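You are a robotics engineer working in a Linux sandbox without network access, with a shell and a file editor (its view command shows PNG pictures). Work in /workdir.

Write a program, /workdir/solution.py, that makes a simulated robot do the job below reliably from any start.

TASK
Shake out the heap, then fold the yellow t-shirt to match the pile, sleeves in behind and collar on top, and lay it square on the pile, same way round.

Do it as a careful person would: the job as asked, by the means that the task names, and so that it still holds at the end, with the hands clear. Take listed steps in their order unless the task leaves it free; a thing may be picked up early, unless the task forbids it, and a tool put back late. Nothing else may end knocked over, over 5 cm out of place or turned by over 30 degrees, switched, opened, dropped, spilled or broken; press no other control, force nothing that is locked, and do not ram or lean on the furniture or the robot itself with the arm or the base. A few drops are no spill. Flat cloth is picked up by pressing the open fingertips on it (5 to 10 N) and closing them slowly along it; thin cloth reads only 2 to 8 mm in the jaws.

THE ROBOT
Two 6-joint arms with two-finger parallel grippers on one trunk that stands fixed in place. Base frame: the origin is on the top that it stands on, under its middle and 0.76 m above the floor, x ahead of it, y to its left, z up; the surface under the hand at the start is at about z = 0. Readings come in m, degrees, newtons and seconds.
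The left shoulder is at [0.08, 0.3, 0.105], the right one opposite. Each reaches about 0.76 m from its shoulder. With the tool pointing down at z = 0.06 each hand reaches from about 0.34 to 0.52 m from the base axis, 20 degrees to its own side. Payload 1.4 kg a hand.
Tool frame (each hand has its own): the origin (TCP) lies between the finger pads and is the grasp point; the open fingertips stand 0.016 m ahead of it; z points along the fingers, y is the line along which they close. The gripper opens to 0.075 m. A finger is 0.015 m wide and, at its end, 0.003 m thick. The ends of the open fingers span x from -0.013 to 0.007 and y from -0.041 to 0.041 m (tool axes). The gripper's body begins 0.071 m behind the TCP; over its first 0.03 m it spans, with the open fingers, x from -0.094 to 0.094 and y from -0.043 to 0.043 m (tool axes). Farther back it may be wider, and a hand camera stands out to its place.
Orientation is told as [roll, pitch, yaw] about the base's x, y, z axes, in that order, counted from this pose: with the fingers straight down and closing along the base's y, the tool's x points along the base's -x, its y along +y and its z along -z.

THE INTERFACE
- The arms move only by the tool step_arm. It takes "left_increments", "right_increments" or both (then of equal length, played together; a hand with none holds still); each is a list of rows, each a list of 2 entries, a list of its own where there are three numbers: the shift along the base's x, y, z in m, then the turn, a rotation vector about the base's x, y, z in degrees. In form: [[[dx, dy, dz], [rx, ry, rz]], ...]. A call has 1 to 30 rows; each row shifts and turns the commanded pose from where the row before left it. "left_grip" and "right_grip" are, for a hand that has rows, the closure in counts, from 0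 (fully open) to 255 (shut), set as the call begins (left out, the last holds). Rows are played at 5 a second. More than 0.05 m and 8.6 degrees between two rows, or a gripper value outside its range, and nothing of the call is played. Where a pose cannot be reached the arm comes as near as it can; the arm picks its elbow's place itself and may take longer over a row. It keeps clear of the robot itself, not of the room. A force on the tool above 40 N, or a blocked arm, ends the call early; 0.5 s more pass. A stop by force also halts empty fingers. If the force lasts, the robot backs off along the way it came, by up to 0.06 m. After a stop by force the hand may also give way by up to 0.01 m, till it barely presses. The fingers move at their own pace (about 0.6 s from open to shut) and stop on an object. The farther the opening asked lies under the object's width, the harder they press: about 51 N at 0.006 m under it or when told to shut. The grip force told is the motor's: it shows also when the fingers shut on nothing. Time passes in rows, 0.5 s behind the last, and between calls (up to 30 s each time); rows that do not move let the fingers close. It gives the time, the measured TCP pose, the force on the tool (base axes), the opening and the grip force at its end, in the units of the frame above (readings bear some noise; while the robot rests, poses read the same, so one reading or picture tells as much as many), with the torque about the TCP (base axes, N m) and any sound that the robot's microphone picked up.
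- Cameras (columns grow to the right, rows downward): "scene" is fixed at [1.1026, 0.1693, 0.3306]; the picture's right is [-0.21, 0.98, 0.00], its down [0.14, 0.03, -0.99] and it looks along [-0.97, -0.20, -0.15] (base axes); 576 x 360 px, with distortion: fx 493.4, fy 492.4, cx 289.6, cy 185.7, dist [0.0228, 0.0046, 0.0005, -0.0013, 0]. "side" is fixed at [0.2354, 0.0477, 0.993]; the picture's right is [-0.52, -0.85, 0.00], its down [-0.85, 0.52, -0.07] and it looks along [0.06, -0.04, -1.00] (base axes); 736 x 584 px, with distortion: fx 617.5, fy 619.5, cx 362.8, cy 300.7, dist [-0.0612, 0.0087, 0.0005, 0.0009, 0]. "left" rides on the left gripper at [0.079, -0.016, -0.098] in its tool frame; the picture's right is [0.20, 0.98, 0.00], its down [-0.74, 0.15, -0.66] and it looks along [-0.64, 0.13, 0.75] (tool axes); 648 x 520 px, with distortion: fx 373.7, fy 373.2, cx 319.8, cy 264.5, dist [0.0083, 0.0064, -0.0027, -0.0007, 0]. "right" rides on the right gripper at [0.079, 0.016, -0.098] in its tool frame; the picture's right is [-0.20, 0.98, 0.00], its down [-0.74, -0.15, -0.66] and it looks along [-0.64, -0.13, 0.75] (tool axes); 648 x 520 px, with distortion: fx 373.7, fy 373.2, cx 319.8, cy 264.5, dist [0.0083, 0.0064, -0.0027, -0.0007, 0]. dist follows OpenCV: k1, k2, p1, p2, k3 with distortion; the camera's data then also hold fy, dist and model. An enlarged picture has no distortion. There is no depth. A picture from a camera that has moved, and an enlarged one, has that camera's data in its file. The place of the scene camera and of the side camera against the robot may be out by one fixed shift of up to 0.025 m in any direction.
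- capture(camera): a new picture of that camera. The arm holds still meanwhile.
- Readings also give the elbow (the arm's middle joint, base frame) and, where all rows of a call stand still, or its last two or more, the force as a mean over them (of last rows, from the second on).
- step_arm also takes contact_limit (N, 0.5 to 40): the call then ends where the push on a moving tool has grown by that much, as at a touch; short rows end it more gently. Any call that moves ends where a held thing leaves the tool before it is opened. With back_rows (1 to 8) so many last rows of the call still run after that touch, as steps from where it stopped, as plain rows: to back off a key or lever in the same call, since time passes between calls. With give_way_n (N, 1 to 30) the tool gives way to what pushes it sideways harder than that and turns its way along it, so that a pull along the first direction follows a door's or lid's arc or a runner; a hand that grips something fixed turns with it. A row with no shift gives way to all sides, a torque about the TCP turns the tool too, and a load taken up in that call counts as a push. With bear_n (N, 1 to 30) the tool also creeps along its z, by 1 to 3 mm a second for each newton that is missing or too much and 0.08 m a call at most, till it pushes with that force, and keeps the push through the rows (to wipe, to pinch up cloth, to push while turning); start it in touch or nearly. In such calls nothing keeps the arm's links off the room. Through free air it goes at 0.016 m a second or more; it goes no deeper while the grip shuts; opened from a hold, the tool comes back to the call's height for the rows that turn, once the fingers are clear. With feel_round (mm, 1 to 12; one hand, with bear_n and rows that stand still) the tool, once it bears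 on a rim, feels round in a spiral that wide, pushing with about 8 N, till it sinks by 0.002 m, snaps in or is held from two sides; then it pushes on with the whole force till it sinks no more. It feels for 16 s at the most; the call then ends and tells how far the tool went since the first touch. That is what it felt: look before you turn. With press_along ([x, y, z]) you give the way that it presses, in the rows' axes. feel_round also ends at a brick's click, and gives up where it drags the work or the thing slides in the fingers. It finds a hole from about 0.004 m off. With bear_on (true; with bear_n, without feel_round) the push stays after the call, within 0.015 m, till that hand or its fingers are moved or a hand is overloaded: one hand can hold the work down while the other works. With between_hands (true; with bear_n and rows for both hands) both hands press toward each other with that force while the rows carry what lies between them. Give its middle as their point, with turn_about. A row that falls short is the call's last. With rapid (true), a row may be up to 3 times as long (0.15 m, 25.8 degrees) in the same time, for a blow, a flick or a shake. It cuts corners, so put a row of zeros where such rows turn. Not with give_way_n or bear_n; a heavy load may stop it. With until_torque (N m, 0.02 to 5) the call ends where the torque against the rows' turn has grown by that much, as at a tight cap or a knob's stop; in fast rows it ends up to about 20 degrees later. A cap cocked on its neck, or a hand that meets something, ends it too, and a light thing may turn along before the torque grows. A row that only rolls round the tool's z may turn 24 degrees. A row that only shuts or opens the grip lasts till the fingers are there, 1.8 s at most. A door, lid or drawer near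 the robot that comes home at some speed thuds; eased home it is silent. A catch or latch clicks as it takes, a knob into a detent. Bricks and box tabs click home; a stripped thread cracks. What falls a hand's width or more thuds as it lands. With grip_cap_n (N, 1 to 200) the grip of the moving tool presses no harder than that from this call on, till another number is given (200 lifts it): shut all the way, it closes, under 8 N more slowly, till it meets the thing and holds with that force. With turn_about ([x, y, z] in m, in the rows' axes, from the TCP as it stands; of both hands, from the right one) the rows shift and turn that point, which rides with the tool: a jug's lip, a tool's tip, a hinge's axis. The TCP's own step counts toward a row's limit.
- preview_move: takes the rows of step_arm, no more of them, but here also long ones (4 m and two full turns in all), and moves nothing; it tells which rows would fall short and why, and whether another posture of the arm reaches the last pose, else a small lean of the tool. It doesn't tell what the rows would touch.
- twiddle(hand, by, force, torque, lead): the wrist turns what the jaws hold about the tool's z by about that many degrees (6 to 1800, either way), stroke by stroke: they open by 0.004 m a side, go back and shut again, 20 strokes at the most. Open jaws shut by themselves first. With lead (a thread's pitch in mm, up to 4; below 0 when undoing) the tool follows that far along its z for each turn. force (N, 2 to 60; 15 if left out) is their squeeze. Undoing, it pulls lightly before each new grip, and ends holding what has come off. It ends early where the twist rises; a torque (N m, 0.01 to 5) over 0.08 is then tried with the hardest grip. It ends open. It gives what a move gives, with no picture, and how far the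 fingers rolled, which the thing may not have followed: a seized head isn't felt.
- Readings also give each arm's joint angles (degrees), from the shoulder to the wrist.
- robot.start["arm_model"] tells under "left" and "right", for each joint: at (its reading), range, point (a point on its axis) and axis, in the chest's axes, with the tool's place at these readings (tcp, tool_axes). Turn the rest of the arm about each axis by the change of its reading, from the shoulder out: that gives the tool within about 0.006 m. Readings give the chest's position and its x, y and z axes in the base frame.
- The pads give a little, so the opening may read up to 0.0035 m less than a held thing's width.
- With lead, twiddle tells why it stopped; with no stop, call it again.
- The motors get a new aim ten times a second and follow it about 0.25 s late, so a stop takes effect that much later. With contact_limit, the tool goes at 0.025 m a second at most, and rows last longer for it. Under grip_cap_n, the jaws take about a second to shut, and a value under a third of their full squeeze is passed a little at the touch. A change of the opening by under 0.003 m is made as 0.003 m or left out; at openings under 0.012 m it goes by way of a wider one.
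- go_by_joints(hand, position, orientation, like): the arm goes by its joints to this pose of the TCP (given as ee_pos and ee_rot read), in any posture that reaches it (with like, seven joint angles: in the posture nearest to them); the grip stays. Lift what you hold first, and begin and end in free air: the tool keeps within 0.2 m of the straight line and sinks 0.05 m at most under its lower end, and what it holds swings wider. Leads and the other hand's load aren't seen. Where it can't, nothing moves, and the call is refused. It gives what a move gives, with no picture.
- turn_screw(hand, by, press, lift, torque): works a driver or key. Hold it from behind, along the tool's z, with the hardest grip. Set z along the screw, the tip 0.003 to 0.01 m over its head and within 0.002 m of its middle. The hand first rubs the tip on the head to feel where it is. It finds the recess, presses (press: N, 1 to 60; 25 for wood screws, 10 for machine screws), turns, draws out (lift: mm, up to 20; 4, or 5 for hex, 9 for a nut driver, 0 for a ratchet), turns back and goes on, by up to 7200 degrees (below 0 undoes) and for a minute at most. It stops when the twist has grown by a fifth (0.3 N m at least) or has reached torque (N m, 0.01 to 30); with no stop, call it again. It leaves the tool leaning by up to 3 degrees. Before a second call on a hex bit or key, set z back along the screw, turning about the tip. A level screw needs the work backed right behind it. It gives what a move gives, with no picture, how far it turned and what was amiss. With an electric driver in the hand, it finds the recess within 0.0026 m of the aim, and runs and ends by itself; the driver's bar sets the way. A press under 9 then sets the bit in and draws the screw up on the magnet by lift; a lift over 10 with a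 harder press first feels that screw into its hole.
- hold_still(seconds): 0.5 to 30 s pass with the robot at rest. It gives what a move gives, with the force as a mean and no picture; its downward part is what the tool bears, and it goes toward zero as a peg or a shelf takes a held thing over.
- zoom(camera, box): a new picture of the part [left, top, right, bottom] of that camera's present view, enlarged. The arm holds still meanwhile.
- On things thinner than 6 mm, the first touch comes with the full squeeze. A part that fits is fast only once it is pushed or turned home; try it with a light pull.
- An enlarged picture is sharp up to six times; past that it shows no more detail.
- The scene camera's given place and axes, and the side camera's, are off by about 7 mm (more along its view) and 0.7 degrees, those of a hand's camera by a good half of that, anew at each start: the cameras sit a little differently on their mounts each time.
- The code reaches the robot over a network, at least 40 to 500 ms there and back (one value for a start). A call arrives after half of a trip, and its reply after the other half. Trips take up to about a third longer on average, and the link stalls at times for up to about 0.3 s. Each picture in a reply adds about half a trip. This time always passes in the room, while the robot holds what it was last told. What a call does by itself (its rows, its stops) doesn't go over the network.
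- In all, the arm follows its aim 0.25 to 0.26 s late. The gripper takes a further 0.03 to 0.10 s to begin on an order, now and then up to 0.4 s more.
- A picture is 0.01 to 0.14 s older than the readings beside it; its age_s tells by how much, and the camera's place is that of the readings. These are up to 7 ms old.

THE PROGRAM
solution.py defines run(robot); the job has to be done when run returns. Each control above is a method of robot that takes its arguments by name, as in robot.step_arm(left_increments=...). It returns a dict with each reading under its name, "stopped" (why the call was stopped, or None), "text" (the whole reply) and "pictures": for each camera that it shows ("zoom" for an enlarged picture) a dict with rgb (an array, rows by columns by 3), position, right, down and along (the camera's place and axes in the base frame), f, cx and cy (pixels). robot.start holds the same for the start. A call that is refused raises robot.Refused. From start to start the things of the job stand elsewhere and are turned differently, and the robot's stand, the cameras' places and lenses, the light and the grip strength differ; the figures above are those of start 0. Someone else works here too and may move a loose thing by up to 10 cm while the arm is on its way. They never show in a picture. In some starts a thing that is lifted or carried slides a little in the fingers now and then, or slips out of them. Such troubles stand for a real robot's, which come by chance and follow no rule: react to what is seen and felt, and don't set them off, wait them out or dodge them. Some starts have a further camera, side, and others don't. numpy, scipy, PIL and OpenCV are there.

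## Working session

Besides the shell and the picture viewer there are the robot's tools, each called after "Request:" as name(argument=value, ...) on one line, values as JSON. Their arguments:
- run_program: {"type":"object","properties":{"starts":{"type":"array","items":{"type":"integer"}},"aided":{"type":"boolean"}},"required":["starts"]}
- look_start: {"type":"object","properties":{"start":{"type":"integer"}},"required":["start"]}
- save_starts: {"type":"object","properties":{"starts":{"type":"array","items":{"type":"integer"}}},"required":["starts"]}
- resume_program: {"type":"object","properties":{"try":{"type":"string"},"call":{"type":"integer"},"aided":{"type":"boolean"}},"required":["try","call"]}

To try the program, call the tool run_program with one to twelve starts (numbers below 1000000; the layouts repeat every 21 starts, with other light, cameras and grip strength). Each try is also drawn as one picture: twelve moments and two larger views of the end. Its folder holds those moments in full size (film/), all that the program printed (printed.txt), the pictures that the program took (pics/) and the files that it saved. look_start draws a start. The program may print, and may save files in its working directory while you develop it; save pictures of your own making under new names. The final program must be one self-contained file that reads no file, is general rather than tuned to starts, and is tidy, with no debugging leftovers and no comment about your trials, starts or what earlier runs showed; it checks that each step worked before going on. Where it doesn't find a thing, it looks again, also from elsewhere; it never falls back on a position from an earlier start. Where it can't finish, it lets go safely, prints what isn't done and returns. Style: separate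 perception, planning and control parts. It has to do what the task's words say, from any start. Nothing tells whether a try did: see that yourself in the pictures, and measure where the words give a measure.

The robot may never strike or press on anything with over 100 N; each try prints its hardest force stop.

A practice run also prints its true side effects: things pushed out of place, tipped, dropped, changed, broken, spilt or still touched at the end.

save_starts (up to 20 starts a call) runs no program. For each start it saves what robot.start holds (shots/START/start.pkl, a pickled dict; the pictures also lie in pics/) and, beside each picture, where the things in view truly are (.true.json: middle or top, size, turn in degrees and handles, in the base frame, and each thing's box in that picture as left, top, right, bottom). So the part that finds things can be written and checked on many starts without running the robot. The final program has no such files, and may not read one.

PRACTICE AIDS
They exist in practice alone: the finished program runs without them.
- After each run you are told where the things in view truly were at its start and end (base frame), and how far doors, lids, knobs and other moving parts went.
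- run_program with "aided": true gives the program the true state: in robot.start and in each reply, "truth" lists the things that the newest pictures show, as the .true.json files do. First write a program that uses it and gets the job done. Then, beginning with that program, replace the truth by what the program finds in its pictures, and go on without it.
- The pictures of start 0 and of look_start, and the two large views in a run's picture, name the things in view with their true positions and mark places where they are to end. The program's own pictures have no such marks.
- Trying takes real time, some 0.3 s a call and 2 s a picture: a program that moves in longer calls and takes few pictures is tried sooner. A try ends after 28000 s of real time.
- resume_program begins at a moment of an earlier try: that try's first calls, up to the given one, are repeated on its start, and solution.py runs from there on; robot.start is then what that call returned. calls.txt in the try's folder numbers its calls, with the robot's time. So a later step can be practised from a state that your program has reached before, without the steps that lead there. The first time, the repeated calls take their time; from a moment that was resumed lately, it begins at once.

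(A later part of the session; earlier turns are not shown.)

View /workdir/dev/out/m.png

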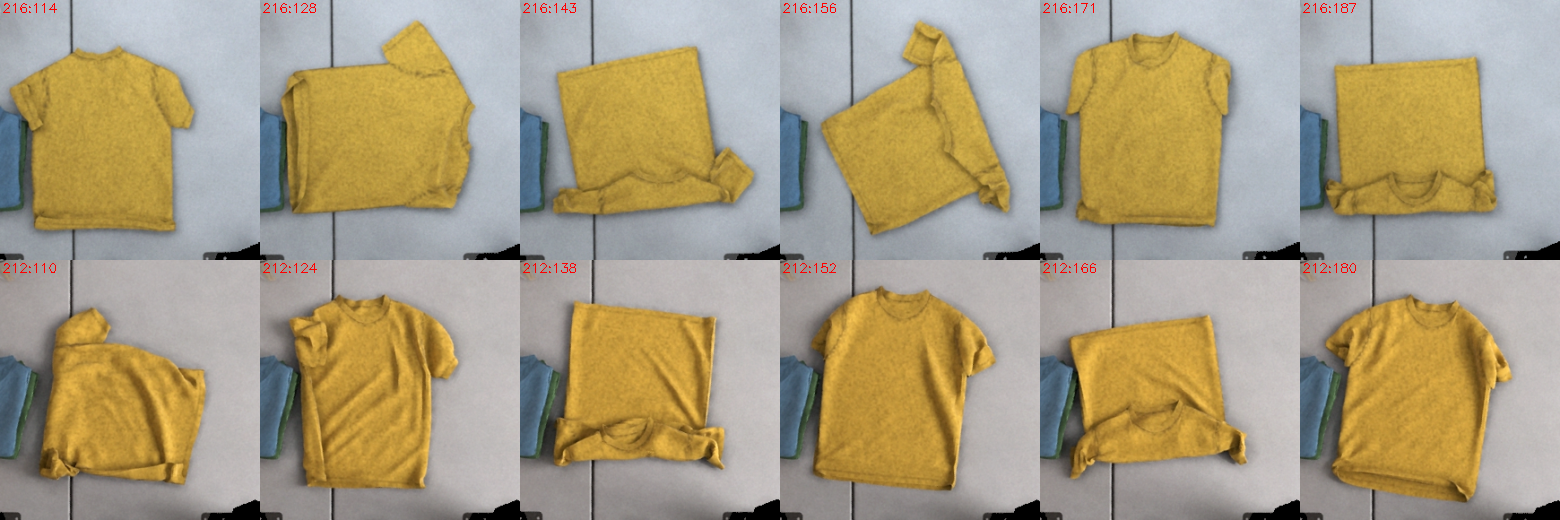

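```bash
cd /workdir/dev; wc -l src/*; cat src/e_job.py
```

```text
   226 src/a_geometry.py
   668 src/b_perception.py
   493 src/c_planning.py
   275 src/d_control.py
   194 src/e_job.py
    93 src/z_hooks.py
  1949 total


# ======================================================================================
# The job
# ======================================================================================

PATIENCE, TIME_LIMIT = 240, 380             # till when a poor fold is done over, and till when anything is
SMOOTH = 0.09                               # the most that wrinkles may show on the chest, at first
BUNDLE, SPREAD = 0.053, 0.075               # the area of a shirt that has not opened, and of one that has
LAY_BARS = (0.7, 0.8, 0.95, 1.15)           # how square the shirt must lie to be let go, try by try


def facing(places, turned_over=None):
    """Two places of an edge, left and right as one looks into the cloth, in the order for the left hand
    and the right one: so that the shirt is turned over or not, or as they are nearest if that is None."""
    if turned_over is None:
        turned_over = places[0][1] < places[1][1]
    return places[::-1] if turned_over else places


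class Job:
    def __init__(self, robot):
        self.arms = Arms(robot)
        self.eyes = Eyes(robot, self.arms)
        self.room = self.eyes.room
        self.history = ["heap"]
        self.scene = self.halving_goal = self.pile = None
        self.held = None                    # where the hands last let go
        self.back_up = True                 # which face is up, as far as can be told
        self.looked_again = False

    def patient(self):
        return self.arms.time() < PATIENCE

    def take(self, move):
        """Pinches the cloth at the move's grips, as the hands' cameras correct them. Gives the paths on
        which to carry it, or None if it is not in the hands."""
        arms, hands = self.arms, list(move.paths)
        if not arms.hover(move.paths, move.opening):
            return None
        offsets = self.eyes.offsets(self.scene, {hand: path[GRIP, :2] for hand, path in move.paths.items()})
        self.looked_again = offsets is None and not self.looked_again
        if self.looked_again:
            return None
        offsets = offsets or {hand: np.zeros(2) for hand in hands}
        grips = {hand: path[GRIP] + way(offsets[hand], 0, 0) for hand, path in move.paths.items()}
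        arms.pinch(grips, LIGHT)
        if not arms.holding(hands, move.thick):
            missed = {hand: grips[hand] + way(0.01 * inward_at(self.scene, move.paths[hand][GRIP, :2]), 0, 0)
                      for hand in hands if not arms.holding([hand], move.thick)}
            arms.play({hand: [pose_of(raised(grip, 0.03))] for hand, grip in missed.items()}, move.opening + 0.01, pause=2)
            arms.pinch(missed, FIRM)
        if not arms.holding(hands):
            arms.release({hand: path[GRIP::-1] for hand, path in move.paths.items()}, move.opening)
            return None
        sags = {hand: np.clip(arms.pose(hand).tip[2] - grip[2] - 0.006, -0.005, 0.01) for hand, grip in grips.items()}
        return {hand: path[GRIP + 1:RELEASE + 1] + move.rides * way(offsets[hand], sags[hand], 0)
                for hand, path in move.paths.items()}

    def lay_square(self, down):
        """Lays the hanging shirt on the pile, and lifts it and lays it again till it lies square. False
        if it does not, with the hands up again."""
        aim = np.zeros((3, 2))
        for bar in LAY_BARS:
            paths = aimed(down, self.room, self.pile, aim)
            held = self.arms.carry(paths)
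            overhangs = find_overhangs(self.eyes.glance(PILE_TOP + FOLDED_Z), self.pile, near_side(self.pile))
            if worst_of(overhangs) < bar and held or bar == LAY_BARS[-1] and not self.patient():
                return True
            if not self.arms.carry(backward(paths)):
                break
            aim = corrected(aim, overhangs)
        return False

    def perform(self, name, move):
        """Carries out a move and looks at what came of it; False if the cloth was not taken."""
        arms, paths = self.arms, self.take(move)
        if paths is None:
            self.scene = self.eyes.look(self.scene.z)
            return False
        up, down = parted(paths)
        exits, z = {hand: path[RELEASE:] for hand, path in move.paths.items()}, move.z
        if move.aloft == GO_ON:
            arms.carry(paths)
        elif move.aloft != AIM:
            if arms.carry(up) and move.aloft == SHAKE:
                arms.shake(list(paths))
            arms.carry(down)
        elif not (arms.carry(up) and self.lay_square(down)):
            arms.carry(backward(up))
            name, exits, z = "halve", {hand: path[GRIP::-1] for hand, path in move.paths.items()}, HALVED_Z
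        arms.release(exits, move.opening)
        self.history.append(name)
        self.back_up = name == "ends" or self.back_up != move.flips
        self.held = np.mean([path[0, :2] for path in exits.values()], 0)
        self.eyes.shirt_place = (self.eyes.shirt_place + self.held) / 2
        self.scene = self.eyes.look(z)
        return True

    def collar(self):
        """The collar, if it shows, and what it tells of the face that is up. Less is asked of it where
        the last move should have brought it to light."""
        collar, last = find_collar(self.scene), self.history[-1]
        expected = last in ("halve", "wrap") or last == "hem" and abs(wrap(collar.frame.angle)) > 135
        if collar.merit < (COLLAR_LIKELY if expected else COLLAR_SHOWS):
            return None
        if not faces_robot(collar) and (collar.front > FRONT_SHOWS or collar.merit > COLLAR_SURE):
            self.back_up = bool(collar.front < FRONT_SHOWS)
        return collar

    def spreading_moves(self, collar):
        """The shakes that may get the shirt flatter, most promising first, each with its name. It is
        shaken by the sleeves and by the hem in turn, and by a side if that leaves the wrong face up."""
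        scene, room, last = self.scene, self.room, self.history[-1]
        if last == "draw":
            yield from (("ends", plan_shake(scene, room, facing(ends), BY_TOP)) for ends in end_edges(scene, room))
        if last == "draw" or scene.area < BUNDLE:
            return
        edges = find_edges(scene, collar) if scene.area > SPREAD else []
        hem = edges[0] if edges and edges[0].merit > HEM_SHOWS else None
        fresh = [edge for edge in edges[:3] if norm(edge.ends.mean(0) - self.held) > 0.12]
        if hem and fresh and hem is fresh[0]:
            yield "hem", plan_shake(scene, room, facing(widened(scene, hem), self.back_up), BY_HEM)
        if hem and last != "flank" and self.back_up == (last == "hem"):
            for places, angle in flank_edges(scene, hem):
                yield "flank", plan_shake(scene, room, facing(places), BY_HEM, angle)
        if last == "hem" or collar and last != "sleeves":
            down = collar.frame.angle if collar and collar.merit > COLLAR_SURE else angle_of(
                self.held - scene.centre if last == "hem" else scene.centre - collar.frame.origin)
            for ends in sleeve_edges(scene, room, down):
                yield "sleeves", plan_shake(scene, room, facing(ends), BY_SLEEVES)
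        if last != "hem":
            yield from (("hem", plan_shake(scene, room, facing(widened(scene, edge)), BY_HEM))
                        for edge in fresh if edge.merit > HEM_LIKELY)
        if last == "ends":
            yield from (("sleeves", plan_shake(scene, room, facing(pair), BY_TOP)) for pair in tip_edges(scene, room))

    def lies_open(self, collar):
        """The shirt as it lies, if it is shaken out, front up and smooth enough to fold; else None."""
        if collar is None or collar.front < FRONT_SHOWS:
            return None
        laid = find_laid(self.scene, collar)
        smooth = laid.rumpled < SMOOTH + 0.025 * self.history[-5:].count("hem")
        long = laid.length > (0.425 if faces_robot(collar) else 0.37)
        return laid if smooth and long and laid.whole > 0.94 and laid.waist > 0.105 else None

    def moves(self):
        """The moves that may bring the job on from how the shirt lies, best first, each with its name."""
        scene, room, last = self.scene, self.room, self.history[-1]
        corners, favoured = corners_of(scene), vec(*{"heap": (0, 0), "draw": (-4, 5)}.get(last, (-4, -5)))
        collar = self.collar()
        if last == "halve":
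            halved = find_halved(scene, self.halving_goal.angle)
            if well_halved(halved, self.patient()):
                self.pile = self.eyes.find_pile(scene)
                yield "wrap", plan_wrap(room, halved, self.pile)
        if last in ("halve", "wrap"):
            corners += collar_tips(collar) if collar else []
            favoured = -6 * (self.pile if last == "wrap" else self.halving_goal).axes[0]
        elif last != "heap":
            laid = self.lies_open(collar)
            if laid:
                self.halving_goal = halving_place(room, laid)
                yield "halve", plan_halve(room, laid, self.halving_goal)
            yield from self.spreading_moves(collar)
        yield "draw", plan_draw(scene, room, corners, favoured, GO_ON if last == "heap" else SHAKE)

    def done(self):
        """Whether the shirt lies neatly folded and square on the pile."""
        if self.history[-1] != "wrap" or self.scene.z < PILE_TOP:
            return False
        overhangs = find_overhangs(self.eyes.fixed_part(self.scene), self.pile, near_side(self.pile))
        package = find_package(self.eyes.inspect(self.scene), self.pile.angle)
        return untidiness(package, self.pile) < 1 and worst_of(overhangs) < LAY_BARS[-1]

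    def do(self):
        self.scene, misses = self.eyes.look(survey=True), 0
        while not self.done():
            if self.arms.time() > (PATIENCE if self.history[-1] == "wrap" else TIME_LIMIT):
                raise Unfinished("the t-shirt does not lie neatly on the pile")
            moves = (option for option in self.moves() if option[1])
            choice = next(itertools.islice(moves, misses // 2, None), None)
            if choice is None and not misses:
                raise Unfinished("the hands cannot get at the t-shirt")
            misses = 0 if choice is None or self.perform(*choice) else misses + 1


def run(robot):
    job = Job(robot)
    try:
        job.do()
    except (Unfinished, robot.Refused) as reason:
        job.arms.give_up()
        print("Not done:", reason)
```

```bash
cd /workdir/dev; cat src/b_perception.py | head -520
```

```text
# ======================================================================================
# Perception
# ======================================================================================

CELL = 0.002                                # the maps' grid; rows run along x, columns along y
MAP_ORIGIN, MAP_SHAPE = vec(-0.1, -0.7), (540, 700)
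CLOTH_Z, HALVED_Z, FOLDED_Z = 0.004, 0.009, 0.022    # how high the cloth's edges lie, fold by fold

# Half the shirt's outline: u from the collar's tips toward the hem, t from the middle.
TOP_EDGE = [(0.015, 0), (0.012, 0.035), (0.0, 0.054), (0.010, 0.064), (0.037, 0.137)]
SLEEVE = [(0.037, 0.137), (0.066, 0.195), (0.102, 0.252), (0.188, 0.207), (0.185, 0.168)]
BODY = [(0.185, 0.168), (0.45, 0.153), (0.45, 0)]
SHIRT_LENGTH, HEM_HALF = BODY[1]
FOLDED = TOP_EDGE[:4] + [(0.022, 0.093), (0.213, 0.083), (0.222, 0.074), (0.223, 0)]
FOLDED_LENGTH, FOLDED_WIDTH, PILE_TOP = 0.223, 0.186, 0.042
FOLDED_MIDDLE = vec(FOLDED_LENGTH / 2, 0)

COLLAR_LIKELY, COLLAR_SHOWS, COLLAR_SURE, FRONT_SHOWS = 2.3, 2.65, 3.05, 0.048
HEM_LIKELY, HEM_SHOWS = 1.0, 1.4
PILE_BERTH = 0.035

UNSEEN, OTHER, TABLE, SHIRT, PILE_BLUE, PILE_GREEN = range(6)


def mirrored(half):
    """Both halves of an outline that begins or ends on the middle line."""
    half = np.array(half, float)
    return np.vstack([half[::-1] * (1, -1), half])


SHIRT_OUTLINE = resample(mirrored(TOP_EDGE + SLEEVE[1:] + BODY[1:]), 0.006)
FOLDED_OUTLINE = resample(mirrored(FOLDED), 0.006)


def cell_of(xy):
    return (np.asarray(xy) - MAP_ORIGIN) / CELL


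def place_of(cells):
    return np.asarray(cells) * CELL + MAP_ORIGIN


MAP_PLACES = place_of(np.moveaxis(np.indices(MAP_SHAPE), 0, -1)).astype(np.float32)


def sample(grid, xy):
    """A map's values at these places."""
    cells = np.moveaxis(cell_of(xy), -1, 0)
    return ndimage.map_coordinates(grid, cells, order=1, mode="nearest", output=np.float32)


def disc(radius):
    return cv2.getStructuringElement(cv2.MORPH_ELLIPSE, (2 * radius + 1,) * 2)


def grown(mask, radius):
    return cv2.dilate(mask.astype(np.uint8), disc(radius)) > 0


def opened(mask, radius):
    return cv2.morphologyEx(mask.astype(np.uint8), cv2.MORPH_OPEN, disc(radius)) > 0


def closed(mask, radius):
    return cv2.morphologyEx(mask.astype(np.uint8), cv2.MORPH_CLOSE, disc(radius)) > 0


def depth_in(mask):
    """The distance from a mask's border in cells: positive inside, negative outside."""
    inside = cv2.distanceTransform(mask.astype(np.uint8), cv2.DIST_L2, 5)
    outside = cv2.distanceTransform((~mask).astype(np.uint8), cv2.DIST_L2, 5)
    return np.clip(np.where(mask, inside - 0.5, 0.5 - outside), -1e3, 1e3)


def border_of(mask):
    """The outer border of a mask's largest patch, as (row, column), in order."""
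    contours = cv2.findContours(mask.astype(np.uint8), cv2.RETR_EXTERNAL, cv2.CHAIN_APPROX_NONE)[0]
    return max(contours, key=cv2.contourArea)[:, 0, ::-1].astype(float)


def hues(rgb):
    """How much redder than green and how much greener than blue colours are."""
    return -np.diff(np.log(rgb.astype(np.float32) + 6), axis=-1)


def classify(rgb, tint):
    """What each pixel shows, by its colour against the grey of the table, which has about this tint."""
    red, yellow = np.moveaxis(hues(cv2.GaussianBlur(rgb, (0, 0), 0.7)) - tint, -1, 0)
    grey = (np.abs(red) < 0.09) & (np.abs(yellow) < 0.11) & (rgb[..., 1] > 90)
    if grey.mean() > 0.03:
        red, yellow = red - np.median(red[grey]), yellow - np.median(yellow[grey])
    labels = np.full(red.shape, OTHER, np.uint8)
    labels[(np.abs(red) < 0.09) & (red + yellow < 0.13) & (yellow > -0.14)] = TABLE
    labels[(red < -0.2) & (yellow < -0.1)] = PILE_BLUE
    labels[(red < -0.17) & (yellow > 0.05)] = PILE_GREEN
    labels[(yellow > 0.49) & (red > 0.02) & (red < 0.5) & (yellow > 1.9 * red)] = SHIRT
    return labels


class View:
    """One picture, with the geometry that lays it on the table."""

    def __init__(self, name, picture, bodies=(), shift=(0, 0), tint=None):
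        self.name, self.rgb = name, picture["rgb"]
        self.position = np.asarray(picture["position"], float)
        self.axes = np.array([picture[k] for k in ("right", "down", "along")], float)
        self.focal = vec(picture["f"], picture.get("fy") or picture["f"])
        self.centre = vec(picture["cx"], picture["cy"])
        dist = picture.get("dist")
        self.dist = np.zeros(5) if dist is None else np.asarray(dist, float)
        self.tint = self.table_tint() if tint is None else tint
        self.labels = classify(self.rgb, self.tint)
        self.hide(bodies)
        self.position = self.position + at(shift, 0)

    def table_tint(self):
        """The hues that the camera gives to the palest part of what lies just ahead of the robot."""
        colours = self.laid(self.rgb, 0)[norm(MAP_PLACES - (0.25, 0)) < 0.22]
        paleness = colours.min(1)
        return np.median(hues(colours[paleness >= 0.8 * np.percentile(paleness, 95)]), 0)

    def hide(self, bodies):
        """Marks as unseen what the robot's parts may cover, unless it is plainly cloth, and what is dark near them."""
        cover = np.zeros(self.labels.shape, np.uint8)
        for body in bodies:
            body = body[(body - self.position) @ self.axes[2] > 0.02]
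            if len(body) > 2:
                cv2.fillConvexPoly(cover, cv2.convexHull(self.pixels(body).astype(np.int32)), 1)
        light = self.rgb.max(2)
        dark = light < 0.45 * np.median(light[self.labels == TABLE]) if (self.labels == TABLE).any() else False
        near = depth_in(cover > 0) > -25
        self.labels[(self.labels < SHIRT) & ((cover > 0) | near & dark)] = UNSEEN

    def camera(self, change=None):
        """The camera's place and axes after a small turn (degrees) and shift."""
        if change is None:
            return self.position, self.axes
        turn = Rotation.from_rotvec(change[:3], degrees=True).as_matrix()
        return self.position + change[3:], self.axes @ turn.T

    def pixels(self, points, change=None):
        position, axes = self.camera(change)
        d = (points - position) @ axes.T
        depth = np.maximum(d[..., 2], 1e-3)
        x, y = np.clip(d[..., 0] / depth, -3, 3), np.clip(d[..., 1] / depth, -3, 3)
        k1, k2, p1, p2, _ = self.dist
        r2 = x * x + y * y
        scale = 1 + k1 * r2 + k2 * r2 * r2
        return np.stack([x * scale + 2 * p1 * x * y + p2 * (r2 + 2 * x * x),
                         y * scale + 2 * p2 * x * y + p1 * (r2 + 2 * y * y)], -1) * self.focal + self.centre

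    def rays(self, pixels):
        matrix = np.array([[self.focal[0], 0, self.centre[0]], [0, self.focal[1], self.centre[1]], [0, 0, 1]])
        flat = cv2.undistortPoints(np.asarray(pixels, float).reshape(-1, 1, 2), matrix, self.dist)[:, 0]
        return np.c_[flat, np.ones(len(flat))]

    def ground(self, rays, z, change=None):
        position, axes = self.camera(change)
        d = rays @ axes
        return position + d * ((z - position[2]) / np.minimum(d[:, 2], -0.05))[:, None]

    def laid(self, image, z, smooth=False):
        """An image of this picture's size, laid on the map at this height."""
        step = 10
        coarse = place_of(np.moveaxis(np.indices(np.array(MAP_SHAPE) // step), 0, -1) * step + (step - 1) / 2)
        uv = self.pixels(np.dstack([coarse, np.full(coarse.shape[:2], z)])).astype(np.float32)
        uv = cv2.resize(uv, MAP_SHAPE[::-1], interpolation=cv2.INTER_LINEAR)
        return cv2.remap(image, uv[..., 0], uv[..., 1], cv2.INTER_LINEAR if smooth else cv2.INTER_NEAREST)

    def steepness(self):
        """For each cell of the map, the sine of the angle under which the camera sees it."""
        return self.position[2] / np.hypot(norm(MAP_PLACES - self.position[:2]), self.position[2])


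def patch_near(mask, place, least_area):
    """The patch of a mask that lies nearest to a place, or None."""
    count, index, stats, centres = cv2.connectedComponentsWithStats(opened(mask, 1).astype(np.uint8))
    large = [k for k in range(1, count) if stats[k, cv2.CC_STAT_AREA] * CELL ** 2 >= least_area]
    if not large:
        return None
    return index == min(large, key=lambda k: norm(place_of(centres[k, ::-1]) - place))


def shirt_in(labels, place):
    """The shirt's silhouette on a map of labels: the yellow patch near the place, holes filled."""
    patch = patch_near(closed(labels == SHIRT, 2), place, 0.006)
    if patch is None or norm(MAP_PLACES[patch].mean(0) - place) > 0.42:
        return None
    return ndimage.binary_fill_holes(patch)


def align(views, place, z):
    """Corrects the hand cameras' poses so that all views agree on the shirt's outline."""
    marks = []
    for view in views:
        labels = view.laid(view.labels, z)
        shirt = shirt_in(labels, place)
        if shirt is None:
            continue
        known = ~grown(labels == UNSEEN, 3)
        border = border_of(shirt).astype(int)
        border = border[known[tuple(border.T)]][::4]
        if len(border) > 15:
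            rays = view.rays(view.pixels(np.c_[place_of(border), np.full(len(border), z)]))
            marks.append((view, rays, depth_in(shirt) * CELL, known.astype(np.float32)))
    loose = [view for view, *_ in marks if view.name in HANDS]
    if len(marks) < 2:
        return
    spread = vec(2.5, 2.5, 2.5, 0.006, 0.006, 0.006)

    def misfit(x, scale):
        change = {view: x[6 * k:6 * k + 6] * spread for k, view in enumerate(loose)}
        terms = [x]
        for view, rays, _, _ in marks:
            points = view.ground(rays, z, change.get(view))
            for other, _, depth, known in marks:
                if other is not view:
                    position, axes = other.camera(change.get(other))
                    seen_at = other.ground((points - position) @ axes.T, z)[:, :2]
                    gap = (sample(depth, seen_at) - CELL / 2) / scale
                    terms.append(np.arctan(gap) * sample(known, seen_at))
        return np.concatenate(terms)

    x = np.zeros(6 * len(loose))
    for scale in (0.02, 0.005):
        x = optimize.least_squares(misfit, x + 1e-3, args=(scale,), max_nfev=10,
                                   jac=lambda x, scale: slopes(misfit, x, scale)).x
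    for k, view in enumerate(loose):
        view.position, view.axes = view.camera(x[6 * k:6 * k + 6] * spread)


def slopes(function, x, *args):
    here = function(x, *args)
    return np.stack([(function(x + 0.02 * e, *args) - here) / 0.02 for e in np.eye(len(x))], -1)


class Scene:
    """The views of one moment, merged into a map of the table."""

    def __init__(self, views, place, z=CLOTH_Z):
        self.views, self.z = views, z
        self.labels, self.light = self.merged(z)
        self.shirt = shirt_in(self.labels, place)
        if self.shirt is not None:
            self.depth = depth_in(self.shirt) * CELL
            self.points = MAP_PLACES[self.shirt].astype(float)
            self.centre, self.area = self.points.mean(0), len(self.points) * CELL ** 2
            self.border = place_of(border_of(self.shirt))
            self.seen = sample(grown(self.labels == UNSEEN, 3), self.border) < 0.5

    def merged(self, z):
        """Labels and brightness at this height, each cell from the view that sees it best."""
        labels, light = np.zeros(MAP_SHAPE, np.uint8), np.zeros(MAP_SHAPE, np.float32)
        best = np.zeros(MAP_SHAPE)
        for view in self.views:
            own = view.laid(view.labels, z)
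            merit = np.where(own == UNSEEN, 0, view.steepness() + (view.name == "side"))
            better = merit > best
            labels[better], best[better] = own[better], merit[better]
            light[better] = view.laid(view.rgb.mean(2).astype(np.float32), z, smooth=True)[better]
        return labels, light

    def whole(self):
        return self.shirt is not None and self.seen.mean() > 0.985


def smooth_border(scene):
    """The silhouette's border in even steps of one cell."""
    border = ndimage.gaussian_filter1d(scene.border, 1.0, axis=0, mode="wrap")
    return resample(np.vstack([border, border[:1]]), CELL)[:-1]


Corner = namedtuple("Corner", "merit place edges")


def corners_of(scene, reach=0.028):
    """The silhouette's sharp corners, each with the directions of its two edges."""
    border, n = smooth_border(scene), int(reach / CELL)
    back, ahead = np.roll(border, n, 0) - border, np.roll(border, -n, 0) - border
    cosine = (back * ahead).sum(1) / (norm(back) * norm(ahead) + 1e-9)
    crooked = np.zeros(len(border))
    for sign, chord in ((1, back), (-1, ahead)):
        for k in range(3, n - 1, 2):
            d = np.roll(border, sign * k, 0) - border
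            off = np.abs(d[:, 0] * chord[:, 1] - d[:, 1] * chord[:, 0]) / (norm(chord) + 1e-9)
            crooked = np.maximum(crooked, off)
    convex = sample(scene.depth, border + (back + ahead) / 3) > 0
    seen = sample(grown(scene.labels == UNSEEN, 4), border) < 0.5
    merit = np.minimum(cosine, 0.05) - 90 * crooked + 6 * norm(border - scene.centre)
    peaks = (cosine == ndimage.maximum_filter1d(cosine, n, mode="wrap")) & (cosine > -0.7) & convex & seen
    return [Corner(merit[i], border[i], (angle_of(back[i]), angle_of(ahead[i]))) for i in np.flatnonzero(peaks)]


Collar = namedtuple("Collar", "frame merit front")


def inward_along(scene, border):
    """For each place of the silhouette's border, the direction into the cloth."""
    onward = np.roll(border, -2, 0) - np.roll(border, 2, 0)
    inward = onward[:, ::-1] * (1, -1) / (norm(onward)[:, None] + 1e-9)
    return inward * np.sign(np.mean(sample(scene.depth, border + 0.006 * inward)))


def find_collar(scene):
    """The stretch of the silhouette's border that is most like the collar: a hollow arc between
    two tips, with a seam behind it."""
    border, shade = smooth_border(scene), shade_of(scene.light, scene.shirt)
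    inward = inward_along(scene, border)
    middle = (np.roll(border, 6, 0) + np.roll(border, -6, 0)) / 2
    pointed = np.clip(((middle - border) * inward).sum(1) / 0.005, 0, 1)
    seams = np.array([sample(shade, border + d * inward) for d in np.arange(0.009, 0.0165, 0.0015)])
    best = (-math.inf, None)
    for length in range(34, 64, 2):
        index = (np.arange(len(border))[:, None] + np.arange(length + 1)) % len(border)
        arcs = border[index] - border[index[:, :1]]
        width = norm(arcs[:, -1])[:, None] + 1e-9
        along = arcs[:, -1] / width
        across = along[:, ::-1] * (1, -1)
        across *= np.sign((across * inward[index[:, length // 2]]).sum(1))[:, None]
        bow = 1 - (2 * np.einsum("npi,ni->np", arcs, along) / width - 1) ** 2
        offset = np.einsum("npi,ni->np", arcs, across)
        hollow = (offset * bow).sum(1) / ((bow * bow).sum(1) + 1e-9)
        rough = (offset - hollow[:, None] * bow).std(1)
        seam = np.percentile(seams[:, index[:, 7:-7]], 35, axis=2).max(0)
        merit = (np.clip(seam / 0.03, -1, 1.3) + np.minimum(hollow / 0.01, 1) - np.maximum(hollow - 0.022, 0) / 0.01
                 + 0.6 * (pointed[index[:, 0]] + pointed[index[:, -1]]) - rough / 0.003)
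        i = merit.argmax()
        if merit[i] > best[0]:
            best = (merit[i], Frame(border[index[i, [0, -1]]].mean(0), angle_of(across[i])))
    merit, frame = best
    return Collar(frame, merit, neckline_strength(shade, frame))


def faces_robot(collar):
    """Whether the collar is on the near edge. That edge often lies turned over, and then shows the other face."""
    return abs(wrap(collar.frame.angle)) < 60


def collar_tips(collar):
    frame = collar.frame
    return [Corner(collar.merit, frame.world((0.01, side * 0.054)), (frame.angle, frame.angle - side * 90))
            for side in (1, -1)]


# A straight stretch of the border. merit: how like the hem it is; ends: left and right, looking into the cloth.
Edge = namedtuple("Edge", "merit ends")


def find_edges(scene, collar):
    """The border's straight stretches of about the hem's length, the one most like the hem first.
    The collar is None if it does not show."""
    border, shade = smooth_border(scene), shade_of(scene.light, scene.shirt)
    inward = inward_along(scene, border)
    polygon = cv2.approxPolyDP(border.astype(np.float32), 0.006, True)[:, 0]
    edges = []
    for first, last in itertools.permutations([norm(border - p).argmin() for p in polygon], 2):
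        index = (first + np.arange((last - first) % len(border) + 1)) % len(border)
        ends = border[[first, last]]
        length, chord = norm(ends[1] - ends[0]), Frame(ends[0], angle_of(ends[1] - ends[0]))
        crooked = np.abs(chord.local(border[index])[:, 1]).max()
        if not 0.2 < length < 0.36 or crooked > 0.03 or len(index) * CELL > 1.2 * length:
            continue
        sense = 1 if inward[index].sum(0) @ chord.axes[1] > 0 else -1
        into = sense * chord.axes[1]
        beyond = border[[first - 18, (last + 18) % len(border)]] - ends
        turns = np.degrees(np.arctan2(beyond @ into, (beyond @ chord.axes[0]) * (-1, 1)))
        stitch = max(np.median(sample(shade, border[index[5:-5]] + d * into)) for d in np.arange(0.009, 0.014, 0.0015))
        merit = (np.clip(turns / 80, -1, 1).sum() - abs(length - 0.29) / 0.2 - crooked / 0.04
                 + 0.5 * np.clip(stitch / 0.02, 0, 1))
        if collar:
            merit += np.clip((collar.frame.local(ends.mean(0))[0] - 0.27) / 0.08, -2, 0.5)
        edges.append(Edge(merit, ends[::sense]))
    return sorted(edges, key=lambda edge: -edge.merit)


Folded = namedtuple("Folded", "frame seen misfit sure")


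def find_folded(mask, hidden, light, angles=range(0, 360, 30)):
    """A folded shirt's frame, the share of its outline that is seen, the misfit there, and
    whether its neckline bears the direction out."""
    depth, known = depth_in(mask) * CELL, (~grown(hidden, 3)).astype(np.float32)

    def frame_at(x):
        return Frame(Frame(x[:2] * 0.01, x[2] * 3).world(-FOLDED_MIDDLE), x[2] * 3)

    def gaps(x):
        outline = frame_at(x).world(FOLDED_OUTLINE)
        seen = sample(known, outline)
        return np.r_[np.arctan(sample(depth, outline) / 0.008) * seen, 0.6 * (1 - seen)]

    shade, fits = shade_of(light, mask), []
    for angle in angles:
        fit = optimize.least_squares(gaps, vec(*MAP_PLACES[mask].mean(0) * 100, angle / 3),
                                     jac=lambda x: slopes(gaps, x), max_nfev=15)
        fits.append((fit.cost, frame_at(fit.x)))
    fits = [(cost, frame, neckline_strength(shade, frame)) for cost, frame in sorted(fits, key=lambda f: f[0])[:6]]
    _, frame, neckline = min(fits, key=lambda fit: fit[0] - 500 * min(fit[2], 0.04))
    outline = frame.world(FOLDED_OUTLINE)
    seen = sample(known, outline) > 0.5
    misfit = np.abs(sample(depth, outline[seen])).mean() if seen.any() else math.inf
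    return Folded(frame, seen.mean(), misfit, neckline > 0.025)


def find_pile(scene):
    """The pile's top shirt, or None."""
    labels, light = scene.merged(PILE_TOP - 0.004)
    top = patch_near(closed(labels == PILE_BLUE, 2), vec(0.35, 0), 0.012)
    if top is None:
        return None
    return find_folded(ndimage.binary_fill_holes(top), (labels == UNSEEN) | (labels == SHIRT), light)


def shade_of(light, mask, sizes=(0.8, 4)):
    """How much darker each cell of a garment is than the cloth around it; the sizes are in cells."""
    inner = (~grown(~mask, 2)).astype(np.float32)
    log = np.log(light + 5)
    near, far = (cv2.GaussianBlur(log * inner, (0, 0), s) / (cv2.GaussianBlur(inner, (0, 0), s) + 1e-4)
                 for s in sizes)
    return (far - near) * inner


def neckline_strength(shade, frame, asides=(-0.008, -0.004, 0, 0.004, 0.008)):
    """How plainly the deep front neckline shows below the collar's tips at this frame."""
    a = np.radians(np.linspace(-62, 62, 30))
    depth, width, aside = (g[..., None] for g in np.meshgrid(
        np.arange(0.046, 0.076, 0.002), (0.044, 0.05, 0.056, 0.062, 0.068), asides))
    arcs = np.stack([depth * np.cos(a), width * np.sin(a) + aside], -1)
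    return float(np.median(sample(shade, frame.world(arcs)), -1).max())


def border_place(scene, start, toward, length):
    """The place that far along the silhouette's border from a start."""
    border = smooth_border(scene)
    i = norm(border - start).argmin()
    sense = 1 if (border[(i + 8) % len(border)] - border[i - 8]) @ toward > 0 else -1
    return border[(i + sense * round(length / CELL)) % len(border)]


def inward_at(scene, place):
    """The direction in which one gets deepest into the silhouette from a place."""
    ways = np.array([unit(angle) for angle in range(0, 360, 15)])
    return ways[sample(scene.depth, place + 0.015 * ways).argmax()]


def filling(outline, step=0.01):
    """Points that fill an outline evenly."""
    outline = np.asarray(outline, np.float32)
    grid = np.stack(np.meshgrid(*(np.arange(lo + step / 2, hi, step)
                                  for lo, hi in zip(outline.min(0), outline.max(0)))), -1).reshape(-1, 2)
    return grid[[cv2.pointPolygonTest(outline, tuple(map(float, p)), False) > 0 for p in grid]]


def extent(points, frame, side, stations):
    """How far points reach to one side of a frame's middle line, at stations along it."""
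    u, t = frame.local(points).T
    return np.array([(side * t[np.abs(u - station) < 0.005]).max(initial=0) for station in stations])


def line_through(x, y):
    """The slope and the offset of the line that suits most of the points."""
    i, j = np.triu_indices(len(x), len(x) // 3)
    slope = np.median((y[j] - y[i]) / (x[j] - x[i]))
    return vec(slope, np.median(y - slope * x))


Laid = namedtuple("Laid", "frame length waist whole rumpled")


def lying_length(scene, frame):
    u, t = frame.local(scene.points).T
    return min(u[np.abs(t - lane) < 0.012].max(initial=0) for lane in (-0.05, 0, 0.05))


def wrinkles_on(scene, frame, end, half):
    """How plainly wrinkles show on the chest, down to a distance from the collar and so far to each side."""
    chest = frame.world(filling(mirrored([(0.08, half), (end, half)]), 0.004))
    return np.percentile(np.abs(sample(shade_of(scene.light, scene.shirt, (1.5, 6)), chest)), 97)


def find_laid(scene, collar):
    """The shirt as it lies open: its frame and length; how far it reaches to the narrower side at
    half its length; the share of the body that is there; and how plainly wrinkles show on the chest."""
    frame = Frame(collar.frame.origin, angle_of(scene.centre - collar.frame.origin))
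    for _ in range(3):
        stations = np.arange(0.22, max(lying_length(scene, frame) - 0.045, 0.3), 0.01)
        left, right = (extent(scene.points, frame, side, stations) for side in (1, -1))
        frame = Frame(frame.origin, frame.angle + math.degrees(np.median((left - right) / 2 / stations)))
    length = lying_length(scene, frame)
    body = BODY_FILLING[BODY_FILLING[:, 0] < length]
    return Laid(frame, length, min(extent(scene.points, frame, side, [SHIRT_LENGTH / 2])[0] for side in (1, -1)),
                np.mean(sample(scene.depth, frame.world(body)) > -0.004) if len(body) else 0,
                wrinkles_on(scene, frame, 0.26, 0.1))


BODY_FILLING = filling(mirrored(TOP_EDGE[:4] + [(0.03, 0.1), (0.2, 0.145), (SHIRT_LENGTH, 0.135), (SHIRT_LENGTH, 0)]))
Package = namedtuple("Package", "frame length width stray misfit bare neck rumpled")


def find_package(scene, angle):
    """The folded shirt on the pile: its frame, set about its middle as that of the pile is; its size; the
    most by which anything sticks out; how far its outline is from that of the pile's shirts; how wide a
    strip of the pile it leaves bare; how far its neck lies off its middle; and how plainly wrinkles show.
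    Where its outline is hidden it is taken to be as wished."""
    hidden = scene.labels == UNSEEN
    folded = find_folded(scene.shirt, hidden, scene.light, [angle])
    wished = resample(FOLDED_OUTLINE, CELL)
    border = np.vstack([folded.frame.local(scene.border[scene.seen]),
                        wished[sample(grown(hidden, 3), folded.frame.world(wished)) > 0.5]])
    low, high = np.percentile(border, (2, 98), axis=0)
    stray = np.abs(np.percentile(border, (0, 100), axis=0) - np.percentile(border, (5, 95), axis=0)).max()
    frame = Frame(folded.frame.world((low + high) / 2 - FOLDED_MIDDLE), folded.frame.angle)
    pile = opened(scene.merged(PILE_TOP - 0.01)[0] == PILE_BLUE, 2) & (norm(MAP_PLACES - scene.centre) < 0.25)
    return Package(frame, *(high - low), stray, folded.misfit, max(depth_in(pile).max(), 0) * 2 * CELL,
                   find_neck(shade_of(scene.light, scene.shirt), frame)[0], wrinkles_on(scene, frame, 0.2, 0.062))


Halved = namedtuple("Halved", "frame length flanks crooked neckline rumpled")
```

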